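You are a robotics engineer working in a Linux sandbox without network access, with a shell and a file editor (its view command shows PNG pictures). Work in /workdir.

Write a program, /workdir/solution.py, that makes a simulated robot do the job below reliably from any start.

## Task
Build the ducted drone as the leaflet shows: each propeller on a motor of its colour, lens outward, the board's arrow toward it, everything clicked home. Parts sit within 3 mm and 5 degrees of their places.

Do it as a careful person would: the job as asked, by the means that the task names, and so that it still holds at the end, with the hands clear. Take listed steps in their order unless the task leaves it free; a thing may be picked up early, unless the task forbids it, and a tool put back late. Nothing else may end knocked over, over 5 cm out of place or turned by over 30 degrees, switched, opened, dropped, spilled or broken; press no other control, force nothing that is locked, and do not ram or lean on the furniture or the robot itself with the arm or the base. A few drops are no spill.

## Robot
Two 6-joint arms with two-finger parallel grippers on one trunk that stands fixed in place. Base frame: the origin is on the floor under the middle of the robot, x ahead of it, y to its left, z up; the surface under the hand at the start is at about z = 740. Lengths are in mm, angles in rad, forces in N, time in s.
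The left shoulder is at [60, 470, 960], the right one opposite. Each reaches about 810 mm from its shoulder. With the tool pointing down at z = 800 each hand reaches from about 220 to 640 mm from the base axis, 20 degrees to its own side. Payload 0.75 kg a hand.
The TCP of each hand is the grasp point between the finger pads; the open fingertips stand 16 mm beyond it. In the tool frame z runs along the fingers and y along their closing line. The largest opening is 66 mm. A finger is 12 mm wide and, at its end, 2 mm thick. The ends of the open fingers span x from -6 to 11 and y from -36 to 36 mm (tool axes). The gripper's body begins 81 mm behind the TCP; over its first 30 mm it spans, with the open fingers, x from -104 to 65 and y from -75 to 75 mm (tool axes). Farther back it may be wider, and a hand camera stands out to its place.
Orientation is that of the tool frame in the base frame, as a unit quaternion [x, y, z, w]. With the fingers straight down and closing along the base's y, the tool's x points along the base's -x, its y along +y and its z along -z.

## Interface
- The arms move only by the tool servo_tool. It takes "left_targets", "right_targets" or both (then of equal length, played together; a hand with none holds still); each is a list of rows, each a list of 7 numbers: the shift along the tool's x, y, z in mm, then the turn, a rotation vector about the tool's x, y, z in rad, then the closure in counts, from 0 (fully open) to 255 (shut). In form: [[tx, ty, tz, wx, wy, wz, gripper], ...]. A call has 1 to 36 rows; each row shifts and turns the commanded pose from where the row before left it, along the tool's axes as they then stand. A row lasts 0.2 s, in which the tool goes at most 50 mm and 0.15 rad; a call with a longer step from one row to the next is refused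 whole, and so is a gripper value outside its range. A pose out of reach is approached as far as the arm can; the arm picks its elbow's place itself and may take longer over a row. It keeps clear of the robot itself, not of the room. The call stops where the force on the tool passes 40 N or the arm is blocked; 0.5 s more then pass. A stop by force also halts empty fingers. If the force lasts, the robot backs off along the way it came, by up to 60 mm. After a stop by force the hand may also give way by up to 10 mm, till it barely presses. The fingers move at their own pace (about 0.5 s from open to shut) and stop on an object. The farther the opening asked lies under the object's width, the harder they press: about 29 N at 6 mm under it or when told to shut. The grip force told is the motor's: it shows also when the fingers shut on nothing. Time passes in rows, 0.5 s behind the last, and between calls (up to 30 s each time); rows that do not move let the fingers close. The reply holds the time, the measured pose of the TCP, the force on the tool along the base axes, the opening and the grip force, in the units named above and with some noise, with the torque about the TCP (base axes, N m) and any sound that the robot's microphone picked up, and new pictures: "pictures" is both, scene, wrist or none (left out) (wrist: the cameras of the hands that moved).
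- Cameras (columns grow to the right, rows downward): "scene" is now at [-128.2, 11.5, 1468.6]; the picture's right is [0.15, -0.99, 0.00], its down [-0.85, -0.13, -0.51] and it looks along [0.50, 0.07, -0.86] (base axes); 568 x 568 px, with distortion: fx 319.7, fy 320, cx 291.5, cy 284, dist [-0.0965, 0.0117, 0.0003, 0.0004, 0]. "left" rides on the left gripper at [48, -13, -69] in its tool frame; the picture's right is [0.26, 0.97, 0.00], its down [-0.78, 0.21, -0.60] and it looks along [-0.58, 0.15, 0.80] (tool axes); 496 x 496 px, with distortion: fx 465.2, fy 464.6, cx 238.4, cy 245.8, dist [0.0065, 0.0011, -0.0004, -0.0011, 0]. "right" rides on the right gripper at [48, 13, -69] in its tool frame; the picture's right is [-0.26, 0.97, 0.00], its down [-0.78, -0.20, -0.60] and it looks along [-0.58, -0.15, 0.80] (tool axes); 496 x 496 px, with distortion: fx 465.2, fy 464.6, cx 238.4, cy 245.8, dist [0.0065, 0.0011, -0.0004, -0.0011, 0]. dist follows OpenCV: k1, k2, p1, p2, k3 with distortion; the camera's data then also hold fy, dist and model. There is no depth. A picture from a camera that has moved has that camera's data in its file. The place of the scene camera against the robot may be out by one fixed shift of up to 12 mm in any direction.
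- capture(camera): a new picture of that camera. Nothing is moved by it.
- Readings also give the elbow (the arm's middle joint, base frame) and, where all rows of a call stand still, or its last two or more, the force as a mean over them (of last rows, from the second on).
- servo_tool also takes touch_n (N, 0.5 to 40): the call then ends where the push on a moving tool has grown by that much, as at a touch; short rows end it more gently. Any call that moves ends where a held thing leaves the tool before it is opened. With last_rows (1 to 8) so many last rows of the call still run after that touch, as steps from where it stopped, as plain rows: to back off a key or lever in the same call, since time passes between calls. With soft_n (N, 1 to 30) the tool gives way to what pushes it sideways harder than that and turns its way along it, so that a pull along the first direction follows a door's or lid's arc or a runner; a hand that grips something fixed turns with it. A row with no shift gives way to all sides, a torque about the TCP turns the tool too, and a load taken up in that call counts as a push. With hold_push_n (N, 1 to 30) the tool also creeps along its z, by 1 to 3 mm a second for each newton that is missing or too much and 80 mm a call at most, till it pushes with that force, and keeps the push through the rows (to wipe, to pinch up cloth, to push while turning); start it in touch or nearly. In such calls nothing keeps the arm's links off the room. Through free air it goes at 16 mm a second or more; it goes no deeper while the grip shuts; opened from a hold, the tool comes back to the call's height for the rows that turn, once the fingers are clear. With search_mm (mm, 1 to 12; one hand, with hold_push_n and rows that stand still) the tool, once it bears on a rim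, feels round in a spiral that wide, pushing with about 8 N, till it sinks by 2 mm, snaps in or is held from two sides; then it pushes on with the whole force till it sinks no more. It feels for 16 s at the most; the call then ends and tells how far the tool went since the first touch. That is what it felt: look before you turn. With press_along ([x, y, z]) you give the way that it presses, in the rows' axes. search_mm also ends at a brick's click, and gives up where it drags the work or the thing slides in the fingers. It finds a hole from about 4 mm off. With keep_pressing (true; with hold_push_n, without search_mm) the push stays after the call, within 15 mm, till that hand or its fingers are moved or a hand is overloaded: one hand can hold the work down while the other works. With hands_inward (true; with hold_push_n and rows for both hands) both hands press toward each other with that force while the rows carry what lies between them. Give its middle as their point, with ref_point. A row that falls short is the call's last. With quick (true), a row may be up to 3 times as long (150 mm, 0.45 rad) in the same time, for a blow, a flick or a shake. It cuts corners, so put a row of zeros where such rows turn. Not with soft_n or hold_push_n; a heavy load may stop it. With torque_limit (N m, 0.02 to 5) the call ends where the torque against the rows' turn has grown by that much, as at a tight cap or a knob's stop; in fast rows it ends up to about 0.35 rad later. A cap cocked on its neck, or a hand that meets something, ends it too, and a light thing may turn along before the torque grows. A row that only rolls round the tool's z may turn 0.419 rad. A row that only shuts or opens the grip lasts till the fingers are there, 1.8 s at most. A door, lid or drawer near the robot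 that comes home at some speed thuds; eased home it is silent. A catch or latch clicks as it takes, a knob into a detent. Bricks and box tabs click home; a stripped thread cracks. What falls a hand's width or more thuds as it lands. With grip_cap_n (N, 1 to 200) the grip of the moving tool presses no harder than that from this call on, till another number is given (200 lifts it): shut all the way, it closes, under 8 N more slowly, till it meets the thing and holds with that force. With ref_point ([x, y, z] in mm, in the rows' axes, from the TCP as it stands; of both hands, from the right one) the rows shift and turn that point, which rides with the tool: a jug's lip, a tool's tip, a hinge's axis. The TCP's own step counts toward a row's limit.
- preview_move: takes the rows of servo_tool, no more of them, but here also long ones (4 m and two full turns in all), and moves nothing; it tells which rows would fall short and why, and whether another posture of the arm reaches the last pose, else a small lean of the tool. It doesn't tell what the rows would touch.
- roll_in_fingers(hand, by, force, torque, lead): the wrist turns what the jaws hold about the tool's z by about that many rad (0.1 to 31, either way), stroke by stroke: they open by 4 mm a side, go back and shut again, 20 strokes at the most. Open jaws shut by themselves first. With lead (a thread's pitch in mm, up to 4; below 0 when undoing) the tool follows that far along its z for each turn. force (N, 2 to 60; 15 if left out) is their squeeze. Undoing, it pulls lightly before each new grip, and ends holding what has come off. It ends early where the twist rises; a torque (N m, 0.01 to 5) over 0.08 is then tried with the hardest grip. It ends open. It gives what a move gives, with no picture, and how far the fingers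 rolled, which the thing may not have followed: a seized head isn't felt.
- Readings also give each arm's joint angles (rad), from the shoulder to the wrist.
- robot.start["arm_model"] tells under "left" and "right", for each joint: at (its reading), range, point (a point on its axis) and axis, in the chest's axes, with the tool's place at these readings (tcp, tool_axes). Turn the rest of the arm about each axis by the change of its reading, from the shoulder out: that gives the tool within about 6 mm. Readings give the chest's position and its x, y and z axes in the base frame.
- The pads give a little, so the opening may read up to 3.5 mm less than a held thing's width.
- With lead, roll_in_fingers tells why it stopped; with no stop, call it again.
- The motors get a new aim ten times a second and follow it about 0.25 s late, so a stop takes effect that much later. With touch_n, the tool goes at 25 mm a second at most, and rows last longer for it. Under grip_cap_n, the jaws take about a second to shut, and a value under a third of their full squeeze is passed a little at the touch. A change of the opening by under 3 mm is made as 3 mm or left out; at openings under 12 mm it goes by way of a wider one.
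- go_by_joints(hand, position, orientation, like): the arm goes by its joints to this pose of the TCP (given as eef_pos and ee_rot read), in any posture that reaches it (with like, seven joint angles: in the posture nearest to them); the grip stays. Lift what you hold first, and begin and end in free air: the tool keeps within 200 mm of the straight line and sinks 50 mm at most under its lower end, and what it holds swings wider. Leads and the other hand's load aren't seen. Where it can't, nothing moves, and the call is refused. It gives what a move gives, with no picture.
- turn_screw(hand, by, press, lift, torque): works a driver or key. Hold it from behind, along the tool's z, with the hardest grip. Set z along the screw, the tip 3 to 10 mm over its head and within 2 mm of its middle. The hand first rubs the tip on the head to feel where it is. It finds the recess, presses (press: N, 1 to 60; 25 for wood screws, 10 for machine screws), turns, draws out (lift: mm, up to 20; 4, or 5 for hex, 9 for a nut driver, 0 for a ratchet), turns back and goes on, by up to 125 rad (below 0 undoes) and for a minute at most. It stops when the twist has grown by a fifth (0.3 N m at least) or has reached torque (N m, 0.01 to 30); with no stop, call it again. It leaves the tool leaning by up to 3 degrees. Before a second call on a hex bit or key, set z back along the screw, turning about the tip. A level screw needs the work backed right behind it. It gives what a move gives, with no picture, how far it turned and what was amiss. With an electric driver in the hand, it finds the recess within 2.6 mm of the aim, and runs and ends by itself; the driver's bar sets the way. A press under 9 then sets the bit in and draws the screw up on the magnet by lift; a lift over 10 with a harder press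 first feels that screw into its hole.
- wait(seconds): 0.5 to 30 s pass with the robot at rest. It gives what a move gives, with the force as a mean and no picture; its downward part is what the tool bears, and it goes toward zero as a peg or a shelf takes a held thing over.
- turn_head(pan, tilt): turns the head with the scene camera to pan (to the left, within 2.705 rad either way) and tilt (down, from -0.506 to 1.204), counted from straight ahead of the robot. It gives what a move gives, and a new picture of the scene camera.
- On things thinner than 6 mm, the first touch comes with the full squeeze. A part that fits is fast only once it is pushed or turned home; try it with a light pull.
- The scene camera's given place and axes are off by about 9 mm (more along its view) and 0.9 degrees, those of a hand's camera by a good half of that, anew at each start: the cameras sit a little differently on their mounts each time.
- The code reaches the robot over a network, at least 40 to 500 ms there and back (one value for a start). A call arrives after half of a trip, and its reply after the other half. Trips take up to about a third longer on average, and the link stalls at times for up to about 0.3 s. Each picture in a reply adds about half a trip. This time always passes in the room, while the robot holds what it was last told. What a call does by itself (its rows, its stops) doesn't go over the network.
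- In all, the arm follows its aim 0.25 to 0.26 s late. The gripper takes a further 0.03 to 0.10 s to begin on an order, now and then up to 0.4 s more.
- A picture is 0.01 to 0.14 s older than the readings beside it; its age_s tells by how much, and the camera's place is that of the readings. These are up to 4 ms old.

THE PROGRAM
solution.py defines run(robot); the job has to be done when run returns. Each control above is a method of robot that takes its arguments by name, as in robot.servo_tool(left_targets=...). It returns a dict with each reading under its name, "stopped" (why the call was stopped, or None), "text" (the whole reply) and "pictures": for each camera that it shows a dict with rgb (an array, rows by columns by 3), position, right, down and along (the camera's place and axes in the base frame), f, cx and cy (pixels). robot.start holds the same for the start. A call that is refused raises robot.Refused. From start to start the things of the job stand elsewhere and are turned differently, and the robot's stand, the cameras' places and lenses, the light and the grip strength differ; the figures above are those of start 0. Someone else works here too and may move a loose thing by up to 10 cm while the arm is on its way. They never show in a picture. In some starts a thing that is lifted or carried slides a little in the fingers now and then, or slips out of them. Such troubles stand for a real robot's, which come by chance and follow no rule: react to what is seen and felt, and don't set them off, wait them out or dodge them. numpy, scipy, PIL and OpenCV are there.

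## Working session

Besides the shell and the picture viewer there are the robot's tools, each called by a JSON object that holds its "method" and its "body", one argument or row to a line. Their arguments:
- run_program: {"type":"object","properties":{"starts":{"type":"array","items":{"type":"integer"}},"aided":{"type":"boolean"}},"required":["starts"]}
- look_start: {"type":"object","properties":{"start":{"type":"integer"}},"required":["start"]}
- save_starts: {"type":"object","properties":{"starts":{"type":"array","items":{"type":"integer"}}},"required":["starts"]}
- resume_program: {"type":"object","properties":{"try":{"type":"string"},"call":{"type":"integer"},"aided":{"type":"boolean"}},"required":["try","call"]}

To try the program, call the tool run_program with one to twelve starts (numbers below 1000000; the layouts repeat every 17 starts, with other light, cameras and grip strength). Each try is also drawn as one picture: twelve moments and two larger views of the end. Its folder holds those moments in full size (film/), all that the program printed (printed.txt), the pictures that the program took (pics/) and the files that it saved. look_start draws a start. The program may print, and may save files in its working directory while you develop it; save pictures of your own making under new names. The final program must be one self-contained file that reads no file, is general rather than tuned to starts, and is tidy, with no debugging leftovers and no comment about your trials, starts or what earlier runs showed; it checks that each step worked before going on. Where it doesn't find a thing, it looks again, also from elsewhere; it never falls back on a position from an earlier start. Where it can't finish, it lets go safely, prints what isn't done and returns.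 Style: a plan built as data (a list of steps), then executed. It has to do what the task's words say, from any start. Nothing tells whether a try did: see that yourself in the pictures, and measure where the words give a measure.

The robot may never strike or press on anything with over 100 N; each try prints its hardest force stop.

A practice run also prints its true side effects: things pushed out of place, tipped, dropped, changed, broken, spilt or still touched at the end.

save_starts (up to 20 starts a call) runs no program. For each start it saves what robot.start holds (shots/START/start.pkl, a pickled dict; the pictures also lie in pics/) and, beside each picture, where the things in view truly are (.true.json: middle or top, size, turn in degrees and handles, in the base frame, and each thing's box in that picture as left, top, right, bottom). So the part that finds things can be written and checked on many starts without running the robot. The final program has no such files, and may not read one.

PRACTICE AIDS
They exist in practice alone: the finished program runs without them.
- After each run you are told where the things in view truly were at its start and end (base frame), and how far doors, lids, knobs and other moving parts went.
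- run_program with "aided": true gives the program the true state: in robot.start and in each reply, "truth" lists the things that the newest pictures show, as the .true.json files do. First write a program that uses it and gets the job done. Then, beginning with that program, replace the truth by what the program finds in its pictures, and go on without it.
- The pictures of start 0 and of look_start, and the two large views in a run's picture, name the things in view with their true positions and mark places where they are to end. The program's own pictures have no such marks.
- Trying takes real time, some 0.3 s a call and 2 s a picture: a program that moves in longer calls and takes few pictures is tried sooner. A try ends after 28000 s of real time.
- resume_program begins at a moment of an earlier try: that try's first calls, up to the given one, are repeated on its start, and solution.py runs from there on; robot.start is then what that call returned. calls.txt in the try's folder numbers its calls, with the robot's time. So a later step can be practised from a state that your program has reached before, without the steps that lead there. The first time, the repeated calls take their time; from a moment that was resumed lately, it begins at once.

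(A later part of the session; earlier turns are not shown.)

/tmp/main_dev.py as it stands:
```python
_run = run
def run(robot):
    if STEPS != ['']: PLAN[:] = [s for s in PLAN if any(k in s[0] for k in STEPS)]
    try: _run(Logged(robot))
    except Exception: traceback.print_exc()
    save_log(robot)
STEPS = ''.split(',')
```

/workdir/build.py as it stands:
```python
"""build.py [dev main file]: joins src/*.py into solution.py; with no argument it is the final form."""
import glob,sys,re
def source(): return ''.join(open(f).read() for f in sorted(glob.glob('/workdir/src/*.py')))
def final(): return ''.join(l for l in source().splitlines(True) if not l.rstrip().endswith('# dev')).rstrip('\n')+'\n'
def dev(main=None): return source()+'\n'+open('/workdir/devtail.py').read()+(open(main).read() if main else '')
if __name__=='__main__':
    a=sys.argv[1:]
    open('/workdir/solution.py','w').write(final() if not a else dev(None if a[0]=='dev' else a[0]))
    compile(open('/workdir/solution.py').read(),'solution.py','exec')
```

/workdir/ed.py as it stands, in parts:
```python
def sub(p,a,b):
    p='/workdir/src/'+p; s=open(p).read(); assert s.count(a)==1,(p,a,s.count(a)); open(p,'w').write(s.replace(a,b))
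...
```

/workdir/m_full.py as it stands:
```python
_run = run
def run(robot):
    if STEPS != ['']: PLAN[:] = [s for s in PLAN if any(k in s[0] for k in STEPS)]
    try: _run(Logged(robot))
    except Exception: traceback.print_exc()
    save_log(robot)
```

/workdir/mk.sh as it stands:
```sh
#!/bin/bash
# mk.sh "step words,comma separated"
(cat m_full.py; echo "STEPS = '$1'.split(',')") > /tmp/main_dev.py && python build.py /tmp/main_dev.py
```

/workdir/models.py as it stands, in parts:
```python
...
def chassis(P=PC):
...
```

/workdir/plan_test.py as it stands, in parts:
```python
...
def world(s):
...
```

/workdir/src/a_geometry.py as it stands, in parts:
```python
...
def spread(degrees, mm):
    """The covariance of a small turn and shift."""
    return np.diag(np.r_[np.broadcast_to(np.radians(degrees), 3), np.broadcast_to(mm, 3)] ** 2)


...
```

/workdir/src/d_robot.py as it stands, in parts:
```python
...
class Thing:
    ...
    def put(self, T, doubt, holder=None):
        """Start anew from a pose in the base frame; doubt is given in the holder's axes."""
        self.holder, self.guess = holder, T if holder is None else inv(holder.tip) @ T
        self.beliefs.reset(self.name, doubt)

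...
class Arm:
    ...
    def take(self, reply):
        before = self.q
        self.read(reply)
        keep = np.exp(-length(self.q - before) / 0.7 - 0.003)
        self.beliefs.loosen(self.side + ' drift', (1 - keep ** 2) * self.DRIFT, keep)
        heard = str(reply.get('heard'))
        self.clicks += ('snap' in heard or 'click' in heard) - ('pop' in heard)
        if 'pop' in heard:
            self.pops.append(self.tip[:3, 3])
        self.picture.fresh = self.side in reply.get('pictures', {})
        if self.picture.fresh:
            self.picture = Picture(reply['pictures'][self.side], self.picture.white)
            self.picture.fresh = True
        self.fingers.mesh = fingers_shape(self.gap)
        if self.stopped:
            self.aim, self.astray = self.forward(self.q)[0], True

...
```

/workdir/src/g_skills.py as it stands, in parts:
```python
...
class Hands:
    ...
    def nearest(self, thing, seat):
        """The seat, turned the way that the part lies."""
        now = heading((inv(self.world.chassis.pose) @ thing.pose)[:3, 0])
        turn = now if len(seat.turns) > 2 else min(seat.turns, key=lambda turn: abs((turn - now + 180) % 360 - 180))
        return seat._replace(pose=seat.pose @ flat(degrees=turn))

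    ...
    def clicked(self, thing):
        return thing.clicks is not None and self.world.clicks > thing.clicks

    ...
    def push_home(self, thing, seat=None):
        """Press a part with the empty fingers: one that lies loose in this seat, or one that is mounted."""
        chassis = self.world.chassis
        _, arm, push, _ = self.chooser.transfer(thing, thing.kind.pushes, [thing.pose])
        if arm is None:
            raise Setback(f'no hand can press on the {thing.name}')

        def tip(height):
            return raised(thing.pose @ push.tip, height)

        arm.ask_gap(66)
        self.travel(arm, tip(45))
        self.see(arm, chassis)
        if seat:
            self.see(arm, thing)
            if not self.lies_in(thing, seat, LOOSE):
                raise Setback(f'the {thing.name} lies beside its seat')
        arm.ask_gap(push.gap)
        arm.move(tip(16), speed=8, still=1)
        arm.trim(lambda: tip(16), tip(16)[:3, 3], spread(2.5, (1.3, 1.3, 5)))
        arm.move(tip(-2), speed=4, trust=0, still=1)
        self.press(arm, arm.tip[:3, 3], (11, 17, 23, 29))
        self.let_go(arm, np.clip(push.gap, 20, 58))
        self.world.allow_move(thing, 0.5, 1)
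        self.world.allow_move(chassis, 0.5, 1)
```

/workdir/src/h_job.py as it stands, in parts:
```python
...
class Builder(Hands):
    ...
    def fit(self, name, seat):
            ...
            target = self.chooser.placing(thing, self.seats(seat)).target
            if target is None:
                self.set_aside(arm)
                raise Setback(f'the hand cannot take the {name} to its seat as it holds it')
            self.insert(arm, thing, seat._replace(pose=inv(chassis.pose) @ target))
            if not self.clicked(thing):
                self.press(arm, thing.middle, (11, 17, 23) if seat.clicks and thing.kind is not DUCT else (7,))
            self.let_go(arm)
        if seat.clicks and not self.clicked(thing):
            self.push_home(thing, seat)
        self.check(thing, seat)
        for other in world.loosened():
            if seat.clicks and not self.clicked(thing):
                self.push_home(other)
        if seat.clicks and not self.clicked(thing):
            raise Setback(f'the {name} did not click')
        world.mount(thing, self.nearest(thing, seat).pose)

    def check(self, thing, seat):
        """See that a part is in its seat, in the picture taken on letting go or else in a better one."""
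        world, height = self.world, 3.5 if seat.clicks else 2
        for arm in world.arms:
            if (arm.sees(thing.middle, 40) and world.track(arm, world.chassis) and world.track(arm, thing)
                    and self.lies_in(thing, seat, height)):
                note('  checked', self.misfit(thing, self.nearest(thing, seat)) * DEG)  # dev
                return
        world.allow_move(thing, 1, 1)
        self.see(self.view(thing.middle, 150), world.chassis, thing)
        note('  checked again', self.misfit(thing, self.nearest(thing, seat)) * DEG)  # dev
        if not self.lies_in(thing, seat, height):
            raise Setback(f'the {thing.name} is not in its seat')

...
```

View /workdir/v/m.png

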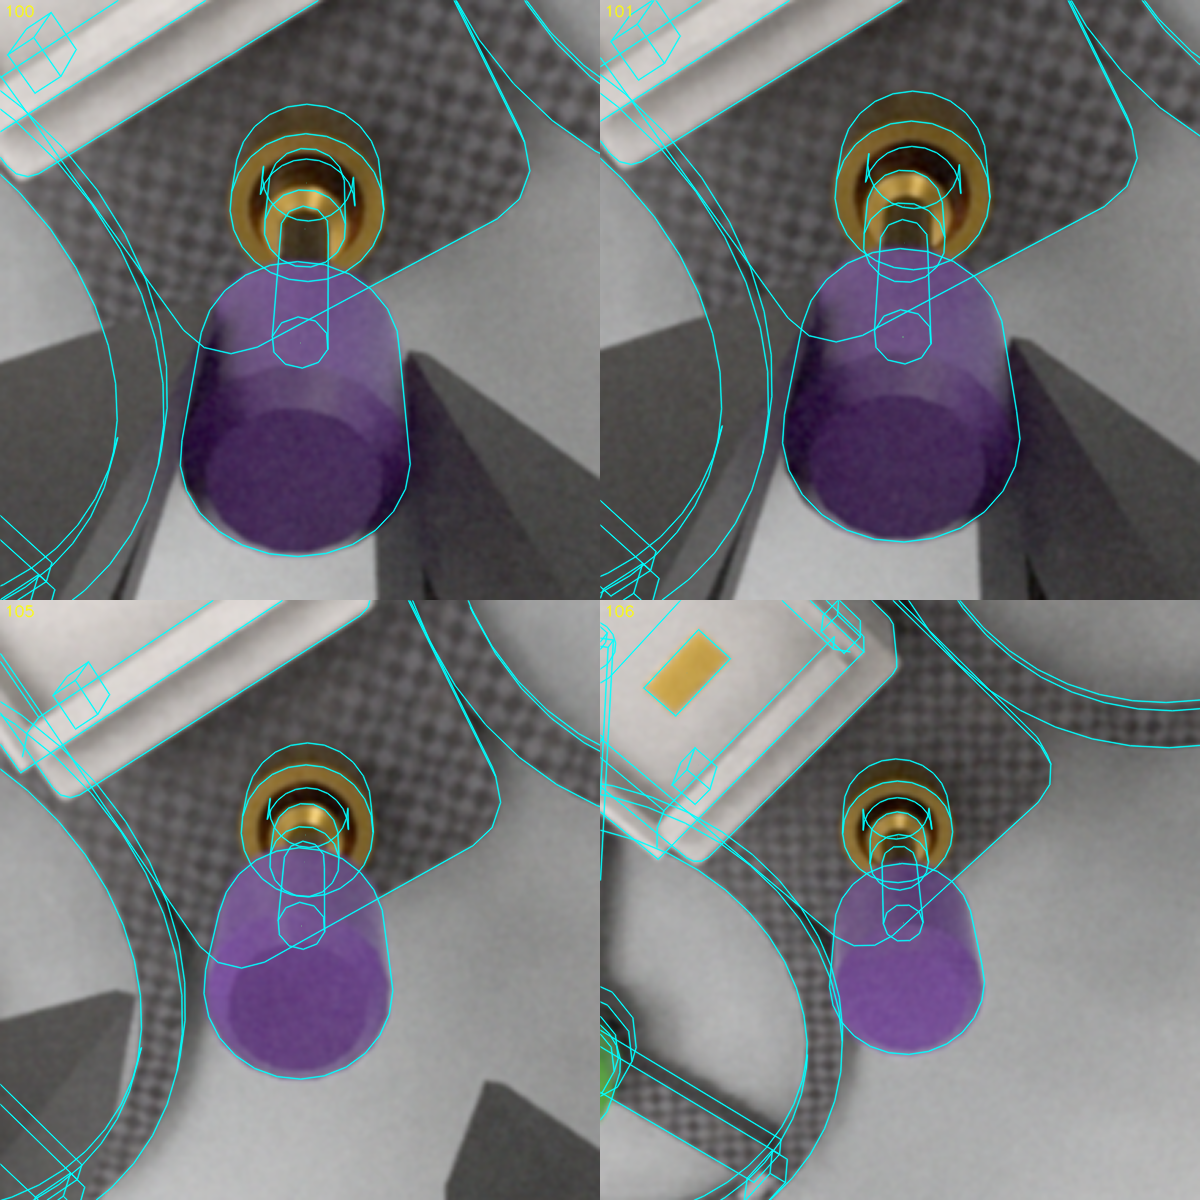

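```bash
cd /workdir; cat > e1.py <<'E'
from ed import *
sub('src/h_job.py', """        if seat.clicks and not self.clicked(thing):
            self.push_home(thing, seat)
""", """        if (seat.clicks or lies_in) and not self.clicked(thing):
            self.push_home(thing, seat)
""")
sub('src/h_job.py', """        world, height = self.world, 3.5 if seat.clicks else 2
""", """        world, height = self.world, 3.5 if seat.clicks else 2
        if self.clicked(thing):
            thing.put(world.chassis.pose @ self.nearest(thing, seat).pose, spread((1, 1, 4), 1))
""")
sub('src/g_skills.py', """(11, 17, 23, 29))""", """(7,) if seat and not seat.clicks else (11, 17, 23, 29))""")
sub('src/d_robot.py', """('snap' in heard or 'click' in heard) - ('pop' in heard)""", """heard.count('snap') + heard.count('click') - heard.count('pop')""")
E
cat ed.py; python e1.py; cat src/a_geometry.py src/b_shapes.py
```

```text
def sub(p,a,b):
    p='/workdir/src/'+p; s=open(p).read(); assert s.count(a)==1,(p,a,s.count(a)); open(p,'w').write(s.replace(a,b))
def cut(p,a,b,new):
    p='/workdir/src/'+p; s=open(p).read(); i=s.index(a); j=s.index(b,i+1) if b else len(s); open(p,'w').write(s[:i]+new+s[j:])
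"""Builds the ducted drone with two arms, guided by the scene camera and the hand cameras.

Lengths are in mm and angles in rad, unless a name says degrees. A pose is a 4 x 4 matrix. The pose of a hand is
that of its tip frame: the tool's axes, with the origin midway between the fingertips.
"""
import functools
import itertools
from collections import namedtuple

import cv2
import numpy as np
from scipy import ndimage
from scipy.spatial.transform import Rotation

TABLE = 740.0
UP = np.array([0.0, 0.0, 1.0])


class Setback(Exception):
    """An attempt did not work; the step can be tried again."""


# ====================================================================== poses
def rot(vector):
    return cv2.Rodrigues(np.asarray(vector, float).reshape(3))[0]


def rotvec(R):
    return Rotation.from_matrix(R).as_rotvec()


def rx(angle):
    return rot([angle, 0, 0])


def ry(angle):
    return rot([0, angle, 0])


def rz(angle):
    return rot([0, 0, angle])


def righting(direction):
    """The shortest turn that makes a direction point up."""
    axis = np.cross(direction, UP) + (1e-9, 0, 0)
    return rot(axis / length(axis) * np.arctan2(length(axis), direction[2]))


def pose(R=None, p=(0, 0, 0)):
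    T = np.eye(4)
    T[:3, 3] = p
    if R is not None:
        T[:3, :3] = R
    return T


def flat(x=0.0, y=0.0, z=0.0, degrees=0.0):
    return pose(rz(np.radians(degrees)), (x, y, z))


def pointing_down(p, yaw_degrees, lean_degrees):
    """A hand at p whose fingers lean from straight down toward the given compass direction."""
    return pose(rz(np.radians(yaw_degrees)) @ ry(np.radians(180 - lean_degrees)), p)


def raised(T, height):
    return flat(z=height) @ T


def inv(T):
    return pose(T[:3, :3].T, -T[:3, :3].T @ T[:3, 3])


def apply(T, points):
    return np.asarray(points, float) @ T[:3, :3].T + T[:3, 3]


def nudge(step, about=(0, 0, 0)):
    """The move made of a turn (step[:3]) round a point and a shift (step[3:])."""
    R = rot(step[:3])
    return pose(R, about - R @ about + step[3:])


def twist(T, about):
    """The turn round a point and the shift that make up the move T."""
    return np.r_[rotvec(T[:3, :3]), apply(T, about) - about]


def lever(R, origin, point):
    """Maps a small move given in the axes R round origin to the same move in base axes round point."""
    return np.block([[R, np.zeros((3, 3))], [np.cross(R.T, point - origin).T, R]])


def spread(degrees, mm):
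    """The covariance of a small turn and shift."""
    return np.diag(np.r_[np.broadcast_to(np.radians(degrees), 3), np.broadcast_to(mm, 3)] ** 2)


def length(vector):
    return float(np.linalg.norm(vector))


def heading(vector):
    return float(np.degrees(np.arctan2(vector[1], vector[0])))


# ====================================================================== shapes
PLAIN, LIGHT, BLACK, DARK, SLATE, DULL, WHITE, PINK, GREEN, YELLOW, GOLD, BLUE, RED, PURPLE = range(14)
HUES = {PINK: (337, 15), GREEN: (112, 30), YELLOW: (45, 14), GOLD: (37, 16), BLUE: (203, 18), RED: (3, 14),
        PURPLE: (272, 24)}
SHADES = {BLACK: 0, DARK: 1, SLATE: 2, DULL: 3, LIGHT: 4, WHITE: 4}


class Mesh:
    """Quads with a material each, and the edges between them with the quad on either side."""

    def __init__(self, points, quads, material, edges, sides):
        self.points, self.quads, self.material, self.edges, self.sides = points, quads, material, edges, sides
        corners = points[quads]
        normals = np.cross(corners[:, 2] - corners[:, 0], corners[:, 3] - corners[:, 1])
        self.normals = normals / (np.linalg.norm(normals, axis=1, keepdims=True) + 1e-12)
        self.heights = (self.normals * corners[:, 0]).sum(1)

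    def moved(self, T):
        return Mesh(apply(T, self.points), self.quads, self.material, self.edges, self.sides)

    def at(self, x=0.0, y=0.0, z=0.0, degrees=0.0):
        return self.moved(flat(x, y, z, degrees))

    def cloud(self):
        """Points along all edges, a few millimetres apart."""
        a, b = self.points[self.edges].transpose(1, 0, 2)
        count = np.ceil(np.linalg.norm(b - a, axis=1) / 3 + 1e-6).astype(int)
        edge = np.repeat(np.arange(len(a)), count)
        share = (np.arange(len(edge)) - np.repeat(np.cumsum(count) - count, count)) / count[edge]
        points = a[edge] + share[:, None] * (b - a)[edge]
        return points[np.unique(np.round(points / 3), axis=0, return_index=True)[1]]


def loft(loops, materials):
    """A skin over closed loops that run anticlockwise, from the underside to the top."""
    loops = np.array(loops, float)
    bands, n = len(loops) - 1, loops.shape[1]
    b, i = np.divmod(np.arange(bands * n), n)
    here, on = b * n + i, b * n + (i + 1) % n
    edges = np.r_[np.c_[here, on], np.c_[here, here + n]]
    sides = np.r_[np.c_[here, (here - n) % (bands * n)], np.c_[here, b * n + (i - 1) % n]]
    return Mesh(loops.reshape(-1, 3), np.c_[here, on, on + n, here + n],
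                np.repeat(np.broadcast_to(materials, bands), n), edges, sides)


def join(meshes):
    points = np.cumsum([0] + [len(m.points) for m in meshes])
    quads = np.cumsum([0] + [len(m.quads) for m in meshes])
    return Mesh(np.vstack([m.points for m in meshes]), np.vstack([m.quads + a for m, a in zip(meshes, points)]),
                np.hstack([m.material for m in meshes]), np.vstack([m.edges + a for m, a in zip(meshes, points)]),
                np.vstack([m.sides + a for m, a in zip(meshes, quads)]))


def lathe(profile, materials, n=24):
    """A turned body from (radius, height) pairs."""
    a = np.arange(n) * 2 * np.pi / n
    swell = 1 + (np.pi / n) ** 2 / 3
    return loft([np.c_[swell * r * np.cos(a), swell * r * np.sin(a), np.full(n, z)] for r, z in profile], materials)


def block(half_x, half_y, radius, profile, materials):
    """A body with a rounded oblong section from (inset, height) pairs; an inset of None closes it."""
    per = 4 if radius else 1
    a = np.radians(np.repeat([0, 90, 180, 270], per) + np.tile(np.linspace(0, 90, per), 4))
    sx, sy = np.repeat([1, -1, -1, 1], per), np.repeat([1, 1, -1, -1], per)
    loops = []
    for inset, z in profile:
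        if inset is None:
            loops.append(np.tile([0, 0, z], (len(a), 1)))
        else:
            r = max(radius - inset, 0.01) if radius else 0
            loops.append(np.c_[sx * (half_x - inset - r) + r * np.cos(a), sy * (half_y - inset - r) + r * np.sin(a),
                               np.full(len(a), z)])
    return loft(loops, materials)


def box(half_x, half_y, low, high, materials, radius=0.0):
    return block(half_x, half_y, radius, [(None, low), (0, low), (0, high), (None, high)], materials)


def cylinder(radius, low, high, materials, n=24):
    return lathe([(0, low), (radius, low), (radius, high), (0, high)], materials, n)


def patch(corners, z, material):
    loop = np.c_[np.array(corners, float), np.full(len(corners), z)]
    middle = np.tile(loop.mean(0), (len(loop), 1))
    return loft([middle, loop, middle], material)


def oblong(half_x, half_y):
    return [(half_x, half_y), (-half_x, half_y), (-half_x, -half_y), (half_x, -half_y)]


# Each part has its underside at z = 0 and x toward the drone's nose.
MOTORS = {(47, 64): PINK, (47, -64): GREEN, (-47, 64): GREEN, (-47, -64): PINK}
NOSE, TAIL, DECK, BELL_TOP, POCKET = 57.0, -56.0, 7.0, 19.7, 26.0


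def chassis_shape():
    top = [PLAIN, PLAIN, SLATE]
    frame = block(13.1, 14.1, 0, [(2.5, 0), (0, 0), (0, 5.2), (1.1, 5.2), (2.5, 3.8), (2.5, 0)], YELLOW)
    socket = lathe([(4.7, 0), (7.5, 0), (7.5, 9), (5.8, 9), (4.7, 7.9), (4.7, 0)], GOLD)
    parts = [box(71, 21, -4, 0, top, 6).at(1), frame.at(NOSE), socket.at(TAIL)]
    for (x, y), colour in MOTORS.items():
        pod = [lathe([(37.4, -4), (42.85, -4), (42.85, 0), (37.4, 0), (37.4, -4)], top + [PLAIN], 48),
               cylinder(4, -DECK, -4, PLAIN, 6), cylinder(10.3, -4, 0, PLAIN, 12), cylinder(8.2, 0, 3.6, PLAIN, 12),
               lathe([(0, 3.6), (9.2, 3.6), (9.2, 10.7), (7.2, 12.7), (0, 12.7)], colour), cylinder(1, 12.7, 20, PLAIN, 6)]
        for turn, half in (0, 32), (120, 19.2), (-120, 19.2):
            spoke = join([box(half, 3.55, -4, 0, top).at(half), box(1.5, 3.5, 0, 6, PLAIN).at(38.5)])
            pod.append(spoke.at(degrees=heading((-x, -y)) + turn))
        parts += [join(pod).at(x, y), cylinder(1.2, 0, 11, PLAIN, 6).at(*np.sign([x, y]) * 10),
                  box(2, 1.5, 0, 9, PLAIN).at(*np.sign([x, y]) * (31.5, 14.5))]
    return join(parts).at(z=DECK)


def board_shape():
    grommet = lathe([(0, 4.3), (3.04, 4.3), (3.04, 6.5), (2.54, 7), (0, 7)], RED, 16)
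    return join([box(14.5, 14.5, 2.7, 4.3, PLAIN, 2.5), box(5.5, 5.5, 4.3, 5.7, BLACK),
                 patch([(5.2, 0), (-0.1, 4.5), (-0.1, -4.5)], 5.8, WHITE), patch(oblong(2.6, 1.6), 5.8, WHITE).at(-2.6)]
                + [grommet.at(x, y) for x, y in oblong(10, 10)])


def camera_shape():
    profile = [(None, 0), (1.8, 0), (0.5, 0.5), (0, 1.8), (0, 24.2), (0.5, 25.5), (1.8, 26), (None, 26)]
    lens = cylinder(6.8, 0, 8, [DARK, DARK, PLAIN]).moved(pose(ry(np.pi / 2), (10, 0, 15.7)))
    return join([block(10, 11, 1.8, profile, YELLOW), lens])


def canopy_shape():
    parts = [block(38, 19, 2, [(None, 0), (0, 0), (0, 18), (1, 19), (None, 19)], [PLAIN, DULL, WHITE, WHITE]),
             block(32.05, 18.1, 0, [(2.5, 19), (0, 19), (0, 26.2), (1.1, 26.2), (2.5, 24.8), (2.5, 19)], WHITE)]
    vent = patch(oblong(1.2, 4), 19.1, BLACK).moved(pose(rx(np.pi / 2), (0, 0, 8)))
    half = join([patch(oblong(2.5, 5), 19.2, GOLD).at(20)] + [vent.at(x) for x in range(-18, 19, 6)])
    return join(parts + [half, half.at(degrees=180)])


def antenna_shape():
    return join([lathe([(0, 0), (3, 0), (3.8, 0.8), (3.8, 12), (0, 12)], GOLD, 16), cylinder(2.2, 12, 35, DARK, 10),
                 lathe([(0, 35), (5.7, 35), (7.8, 37.1), (7.8, 52.9), (5.7, 55), (0, 55)], PURPLE)])


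def propeller_shape(colour, hand):
    pitch, loops = rx(hand * np.radians(19)), []
    for r, half in (4.5, 0), (4.5, 2.7), (11, 5.5), (18, 6.7), (25, 6), (32, 4.4), (35.5, 3), (37.5, 0):
        thick = 0.6 if half else 0
        loops.append(np.array([(r, half, 0), (r, 0, thick), (r, -half, 0), (r, 0, -thick)]) @ pitch.T + (0, 0, 4.6))
    blade = loft(loops, colour)
    hub = lathe([(0, 0), (5.35, 0), (5.35, 9), (1.05, 9), (0, 9)], [colour, colour, colour, PLAIN])
    return join([hub, blade, blade.at(degrees=180)])


def duct_shape():
    return lathe([(40, 0), (42.5, 0), (43, 24), (40, 24), (40, 0)], BLUE, 64)


def battery_shape():
    profile = [(None, -29), (1, -29), (0, -28), (0, -26.8), (0, 26.8), (0, 28), (1, 29), (None, 29)]
    return block(12, 15, 1.6, profile, [PLAIN] * 3 + [RED] + [PLAIN] * 3).moved(pose(ry(np.pi / 2), (0, 0, 12)))


LABEL = np.stack(np.meshgrid(np.arange(-22, 23), np.arange(-11, 12), 24), -1)[:, :, 0]


def tray_shape(half_x, half_y, stands=()):
    tile = patch(oblong(half_x / 5 - 0.6, half_y / 5 - 0.6), 5, SLATE)
    floor = [tile.at((half_x - 3) * i / 5, (half_y - 3) * j / 5) for i in range(-4, 5, 2) for j in range(-4, 5, 2)]
    walls = [box(half / 5, 1.5, 0, 11, SLATE).at(half * i / 5, away - 1.5).at(degrees=turn) for i in range(-4, 5, 2)
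             for half, away, turns in ((half_x, half_y, (0, 180)), (half_y, half_x, (90, 270))) for turn in turns]
    return join(floor + walls + [cylinder(radius, 5, top, PLAIN, 8).at(x, y) for x, y, radius, top in stands])


def fingers_shape(gap):
    sections = [(-76, -32, 24, 4.5, 30, 30), (-63, -30, 24.3, 4.5, 30, 30), (-52.6, -23.7, 15.2, 5.1, 25.4, 20),
                (0, -5, 5, -0.07, 1.65, 1.65)]
    loops = [[(front, inner, z), (front, outer, z), (back, outer_back, z), (back, inner, z)]
             for z, back, front, inner, outer, outer_back in sections]
    loops = np.array([[(0, 10, -76)] * 4] + loops + [[(0, 1, 0)] * 4]) + (0, gap / 2, 0)
    return join([loft(side, [PLAIN] * 3 + [BLACK] * 2) for side in (loops, loops[:, ::-1] * (1, -1, 1))])

Traceback (most recent call last):
  File "/workdir/e1.py", line 2, in <module>
    sub('src/h_job.py', """        if seat.clicks and not self.clicked(thing):
    ~~~^^^^^^^^^^^^^^^^^^^^^^^^^^^^^^^^^^^^^^^^^^^^^^^^^^^^^^^^^^^^^^^^^^^^^^^
  File "/workdir/ed.py", line 2, in sub
    p='/workdir/src/'+p; s=open(p).read(); assert s.count(a)==1,(p,a,s.count(a)); open(p,'w').write(s.replace(a,b))
                           ~~~~^^^
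FileNotFoundError: [Errno 2] No such file or directory: '/workdir/src/src/h_job.py'
```

```bash
cd /workdir; cat src/f_choosing.py
```

```text
# ====================================================================== choosing grasps and places
Transfer = namedtuple('Transfer', 'cost arm grasp target')
NO_TRANSFER = Transfer(np.inf, None, None, None)


def room(tip, grasp, gap, points):
    """Roughly how far the nearest of these points is from the hand, leaving out what lies between the pads."""
    x, y, z = apply(inv(tip), points).T
    y, back = np.abs(y), -z
    finger = np.max([x - 5 - 0.2 * back, 0.94 * (-x - 5 - 0.36 * back), 0.91 * (y - gap / 2 - 1.7 - 0.45 * back), 2 * z + 2], axis=0)
    finger = np.where(y < grasp.width / 2 + 2, np.maximum(finger, 58 - back), finger)
    camera = np.max([x - 64, -x - 34, y - 75, 66 - back], axis=0)
    body = np.max([x - 64, -x - 107, y - 75, 97 - back], axis=0)
    return min(finger.min(initial=99), min(camera.min(initial=99), body.min(initial=99)) / 2.5)


@functools.lru_cache
def hand_cloud(gap):
    """Points all over a hand, in its own frame."""
    return join([fingers_shape(gap), box(20, 22, -100, -68, PLAIN).at(44), box(85, 75, -160, -97, PLAIN).at(-22)]).cloud()


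def leaves_room(hold, grasps):
    """Whether the other hand could take a part by one of these grasps while it is held so."""
    hand = apply(hold.tip, hand_cloud(hold.width))
    return any(room(grasp.tip, grasp, grasp.gap, hand) > 2.5 for grasp in grasps)


def crowding(tip, grasp, gap, points):
    """The cost of a hand being close to the table or to these points."""
    table = apply(tip, [(64, 0, -66), (64, 75, -97), (64, -75, -97), (-107, 75, -97), (-107, -75, -97)])[:, 2].min() - TABLE
    free = min(room(tip, grasp, gap, points[np.abs(points - tip[:3, 3]).max(1) < 170]), table / 3)
    return np.inf if free < -4 else 3 * max(4 - free, 0) ** 2 + 300 * (free < -0.5)


def stooping(tips):
    """The cost of the body or the wrist of a hand at these poses being as low as the things on the table."""
    corners = [(x, y, z, 1) for x in (-107, 64) for y in (-75, 75) for z in (-97, -130)] + [(0, 0, -290, 1)]
    heights = tips[..., 2, :] @ np.transpose(corners) - TABLE
    free = np.minimum(heights[..., :-1].min(-1), heights[..., -1] - 70)
    return np.where(free < 70, np.inf, np.clip(100 - free, 0, None) / 3)


def tips_of(grasps):
    return np.array([grasp.tip for grasp in grasps])


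def effort(arm, poses, grasps):
    """The cost of each grasp of a part at each of these poses, for the arm alone. A thin wall that curves toward the
    hand's camera is seen edge on, which tells little of where the part is."""
    tips = np.array(poses)[:, None] @ tips_of(grasps)
    edge_on = [grasp.width < 5 and grasp.aside * arm.mount[1, 3] > 200 for grasp in grasps]
    costs = arm.strain(tips) + 0.3 * arm.strain(raised(tips, 60)) + 30 * np.array(edge_on)
    return np.where(tips[..., 2, 2] > -0.7, np.inf, costs)


def grasp_costs(grasps):
    return np.array([grasp.cost for grasp in grasps])


def release_gap(grasp):
    return min(grasp.width + 11, 66)


class Chooser:
    """Chooses grasps, hands and places from what the world knows."""

    def __init__(self, world):
        self.world = world

    def obstacles(self, *but):
        return np.vstack([apply(thing.pose, thing.cloud) for thing in self.world.known(*but) if thing.holder is None])

    def transfer(self, thing, grasps, targets, extra=0.0, without=None):
        """The best empty hand, grasp and target for taking a thing from where it is to one of these poses."""
        points, best, arms = self.obstacles(thing, without), NO_TRANSFER, self.world.empty_arms()
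        if not (len(arms) and len(grasps) and len(targets)):
            return best
        here = np.vstack([points, apply(thing.pose, thing.cloud)]) if thing.kind is CHASSIS else points
        costs = np.array([effort(arm, [thing.pose], grasps) + effort(arm, targets, grasps) for arm in arms])
        costs += grasp_costs(grasps) + np.reshape(extra, (-1, 1)) + [8 * thing.tried.count(grasp) for grasp in grasps]
        at_pick = {}
        for a, t, g in np.transpose(np.unravel_index(np.argsort(costs, axis=None)[:3000], costs.shape)):
            cost, grasp = costs[a, t, g], grasps[g]
            if cost >= best.cost:
                break
            if g not in at_pick:
                at_pick[g] = crowding(thing.pose @ grasp.tip, grasp, grasp.gap, here)
            if cost + at_pick[g] < best.cost:
                cost += at_pick[g] + crowding(targets[t] @ grasp.tip, grasp, release_gap(grasp), points)
                if cost < best.cost:
                    best = Transfer(cost, arms[a], grasp, targets[t])
        return best

    def placing(self, thing, targets, extra=0.0):
        """The best of these poses for the hand that holds a thing to take it to."""
        arm, points = thing.holder, self.obstacles(thing)
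        grasp = Grasp(inv(thing.local), arm.grasp.width, release_gap(arm.grasp), 0)
        costs, best = effort(arm, targets, [grasp])[:, 0] + extra, NO_TRANSFER
        for i in np.argsort(costs)[:60]:
            if costs[i] < best.cost:
                cost = costs[i] + crowding(targets[i] @ grasp.tip, grasp, grasp.gap, points)
                best = min(best, Transfer(cost, arm, grasp, targets[i]), key=lambda transfer: transfer.cost)
        return best

    def meeting(self, thing, giver, taker, seats):
        """Where in the air one hand should hold out a part, and by which grasp the other takes it on to a seat."""
        held, grasps = inv(thing.local), thing.kind.grasps
        hand = apply(held, hand_cloud(giver.gap))
        clash = np.array([room(grasp.tip, grasp, grasp.gap, hand) for grasp in grasps])
        clash = np.where(clash < 1.5, np.inf, np.clip(12 - clash, 0, None) * 2) + grasp_costs(grasps)
        clash += effort(taker, seats, grasps).min(0)
        grasps, clash = [grasps[i] for i in np.argsort(clash)[:60]], np.sort(clash)[:60]
        poses = np.array([pose(rz(np.radians(toward)) @ ry(np.radians(tilt)) @ rz(np.radians(roll)), place)
                          for place in itertools.product((260, 330), (-70, 0, 70), (TABLE + 130, TABLE + 190))
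                          for toward in range(0, 360, 20) for tilt in (30, 45, 60, 75, 90) for roll in ROUND])

        def reaching(arm, tips):
            return arm.strain(tips) + arm.strain(tips @ flat(z=-65)) + stooping(tips) + 8 * np.abs(tips[..., 2, 2] + 0.75)

        giving = reaching(giver, poses @ held) + (poses[:, 2, 3] - TABLE) / 10
        poses, giving = poses[np.argsort(giving)[:4000]], np.sort(giving)[:4000]
        costs = giving[:, None] + reaching(taker, poses[:, None] @ tips_of(grasps)) + clash
        p, g = np.unravel_index(np.argmin(costs), costs.shape)
        return Transfer(costs[p, g], taker, grasps[g], poses[p]) if np.isfinite(costs[p, g]) else NO_TRANSFER

    def clear_height(self, load, start, goal):
        """How high the fingertips must be for a load to pass over everything between two poses."""
        points, a, b = self.obstacles(load), start[:2, 3], goal[:2, 3]
        along = np.clip((points[:, :2] - a) @ (b - a) / (length(b - a) ** 2 + 1e-6), 0, 1)
        near = np.linalg.norm(points[:, :2] - a - along[:, None] * (b - a), axis=1) < 2 * load.kind.radius + 30
        hang = max(tip[2, 3] - apply(tip @ load.local, load.cloud)[:, 2].min() for tip in (start, goal))
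        return points[near, 2].max(initial=TABLE + 33) + 22 + max(hang, 0)

    def free_map(self, things):
        """For each cell of the plan view, the distance to the nearest of these things or to the table's edge."""
        taken = GRID[..., 0] < self.world.edge[0] * GRID[..., 1] + self.world.edge[1] - 12
        for thing in things:
            points = thing.cloud[thing.cloud[:, 2] > 6] if thing in self.world.trays else thing.cloud
            taken[cells(apply(thing.pose, points))] = True
        return ndimage.distance_transform_edt(~taken) * CELL

    def rest_places(self, thing, avoid=()):
        """Poses in which a thing could be put down clear of everything, and the cost of each."""
        world, kind = self.world, thing.kind
        free = self.free_map(world.known(thing))
        for point in avoid:
            free = np.minimum(free, np.linalg.norm(GRID - point[:2], axis=2) - 45)
        far = max(apply(tray.pose, tray.cloud)[:, 0].max() for tray in world.trays)
        spots, free = GRID[::8, ::8].reshape(-1, 2), free[::8, ::8].ravel() - kind.radius
        costs = np.linalg.norm(spots - thing.middle[:2], axis=1) / 30 + np.clip(30 - free, 0, None)
        costs += np.min([np.abs(np.linalg.norm(spots - arm.shoulder[:2], axis=1) - 440) for arm in world.arms], axis=0) / 10
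        costs[(free < 6) | (spots[:, 0] > far) | (spots[:, 0] < world.edge[1] + kind.radius + 25)] = np.inf
        up = -thing.local[2, :3] if thing.holder else thing.pose[2, :3]
        rolls = kind is ANTENNA and abs(up[2]) < 0.7
        ups = np.array([sign * rest[2] for rest in kind.rests for sign in (1, -1)])
        level = pose(righting(up * (1, 1, 0) if rolls else ups[np.argmax(ups @ up)]))
        level[:3, 3] = -apply(level, kind.middle) * (1, 1, 0) - apply(level, kind.mesh.points)[:, 2].min() * UP
        chosen = [i for i in np.argsort(costs)[:60] if costs[i] < np.inf]
        poses = [flat(*spots[i], world.floor(np.r_[spots[i], TABLE]), yaw) @ level for i in chosen for yaw in range(0, 360, 30)]
        return poses, np.repeat(costs[chosen], 12)

    def taking(self, thing, seats, without=None):
        """The best way to take a part: toward its seats if it stands upright, else just up into the air."""
        kind = thing.kind
        if thing.pose[2, 2] > 0.7:
            return self.transfer(thing, kind.grasps, seats, without=without)
        holds = [hold for hold in kind.holds if (thing.pose @ hold.tip)[2, 2] < -0.7 and leaves_room(hold, kind.grasps)]
        return self.transfer(thing, holds, [raised(thing.pose, 60)], without=without)

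    def clearing(self, thing, avoid):
        """The best way to put a thing down away from these points."""
        return self.transfer(thing, thing.kind.holds, *self.rest_places(thing, avoid))

    def detour(self, thing, seats):
        """The best way to put a thing down where a hand can take it on to one of its seats."""
        poses, costs = self.rest_places(thing)
        grasps = thing.kind.grasps
        if not poses or thing.pose[2, 2] < 0.7:
            return self.transfer(thing, thing.kind.holds, poses, costs + 40)
        onward = [(effort(arm, poses, grasps) + effort(arm, seats, grasps).min(0) + grasp_costs(grasps)).min(1)
                  for arm in self.world.arms]
        return self.transfer(thing, thing.kind.holds, poses, costs + np.min(onward, axis=0))

    def preparation(self, thing, seats):
        """What to move first, and how, so that a part is easier to take: the part itself or a neighbour."""
        options = [(thing, self.detour(thing, seats))]
        for other in self.world.known(thing, self.world.chassis, *self.world.trays):
            if length(other.middle - thing.middle) < other.kind.radius + thing.kind.radius + 70:
                cost = self.taking(thing, seats, without=other).cost
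                if cost < 60:
                    away = self.clearing(other, [thing.middle])
                    options.append((other, away._replace(cost=away.cost + cost)))
        return min(options, key=lambda option: option[1].cost)

    def awkwardness(self, poses):
        """How hard the drone would be to build with the chassis at each of these poses."""
        right, left = self.world.arms

        def stretch(arm, point):
            out = np.linalg.norm((poses @ np.r_[point, 0, 1])[:, :2] - arm.shoulder[:2], axis=1)
            return np.clip(out - 560, 0, None) / 20 + np.clip(out - 640, 0, None) ** 2 / 100

        cost = stretch(left, (TAIL, 0)) * 2 + sum(stretch(right, motor) + 0.7 * stretch(left, motor) for motor in MOTORS)
        for kind, seat in (BOARD, flat(z=DECK)), (CAMERA, flat(NOSE, z=DECK)), (CANOPY, flat(z=DECK)), (BATTERY, flat(z=POCKET)):
            cost += np.minimum((effort(right, poses @ seat, kind.grasps) + grasp_costs(kind.grasps)).min(1), 80)
        return cost

    def workplace(self):
        """Where to slide the chassis: the transfer, how much easier it makes the work, and what lies in the way."""
        world, chassis = self.world, self.world.chassis
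        (x, y), yaw = chassis.middle[:2], heading(chassis.pose[:3, 0])
        goals = np.array(list(itertools.product(np.arange(280, 480, 10), np.arange(-150, 150, 10), yaw + np.arange(-45, 46, 15))))
        loose = world.known(chassis, *world.trays)
        steps = np.linspace(0, 1, 15)[:, None, None] * (goals - (x, y, yaw)) + (x, y, yaw)
        turned = np.exp(1j * np.radians(steps[..., 2:])) * np.array([a + 1j * b for a, b in [*MOTORS, (35, 0), (-35, 0)]])
        discs = np.stack([steps[..., :1] + turned.real, steps[..., 1:2] + turned.imag], -1)

        def clearance(things):
            free = self.free_map(things)[cells(discs)].min(2) - 43
            return np.minimum(free[-1], (free + np.maximum(8 - free[0], 0) * np.linspace(1, 0, 15)[:, None]).min(0))

        free, blocked = clearance(world.trays), [(thing, clearance([thing]) < 5) for thing in loose if length(thing.middle - chassis.middle) < 400]
        usable = np.nonzero(free > 5)[0]
        poses = np.array([flat(a, b, TABLE, turn) for a, b, turn in goals[usable]] + [chassis.pose])
        costs = self.awkwardness(poses)
        extra = (np.clip(18 - free, 0, None) * 0.6 + np.abs(goals[:, 2] - yaw) / 15 + sum(15 * hit for _, hit in blocked))[usable]
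        best = np.argsort(costs[:-1] + extra)[:40]
        if not len(best):
            return NO_TRANSFER, 0.0, [], []
        transfer = self.transfer(chassis, CHASSIS.grasps, poses[best], 2 * (costs[best] + extra[best]))
        if transfer.arm is None:
            return transfer, 0.0, [], []
        i = best[np.argmin(np.abs(poses[best] - transfer.target).sum((1, 2)))]
        swept = discs[:, usable[i]].reshape(-1, 2)
        note('workplace', describe(transfer.target), transfer.arm.side, 'cost %.0f from %.0f free %.0f' % (costs[i], costs[-1], free[usable[i]]))  # dev
        return transfer, costs[-1] - costs[i], [thing for thing, hit in blocked if hit[usable[i]]], swept

    def viewpoint(self, arm, point, distance):
        """A pose in which the hand's camera has a point in the middle of its picture, or None."""
        offset = arm.mount[:3, 3] + distance * arm.mount[:3, 2]
        leans, tips = [], []
        for yaw, lean in itertools.product(range(0, 360, 15), (-12, 0, 12, 24)):
            tip = pointing_down(point, yaw, lean) @ flat(*-offset)
            leans.append(abs(lean + 6) / 3)
            tips.append(raised(tip, max(TABLE + 85 - tip[2, 3], 0)))
        costs = arm.strain(np.array(tips)) + leans + 3 * np.abs(arm.solve(np.array(tips))[:, 5])
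        return tips[np.nanargmin(costs)] if np.isfinite(costs).any() else None


def cells(points):
    """The indices in the plan view of these points."""
    index = np.clip(np.round((points[..., :2] - GRID[0, 0]) / CELL).astype(int), 0, np.array(GRID.shape[:2]) - 1)
    return index[..., 0], index[..., 1]
```

```bash
cd /workdir; sed -i "s#'src/#'#" e1.py; python e1.py && ./mk.sh "" && echo ok
```

```text
ok
```

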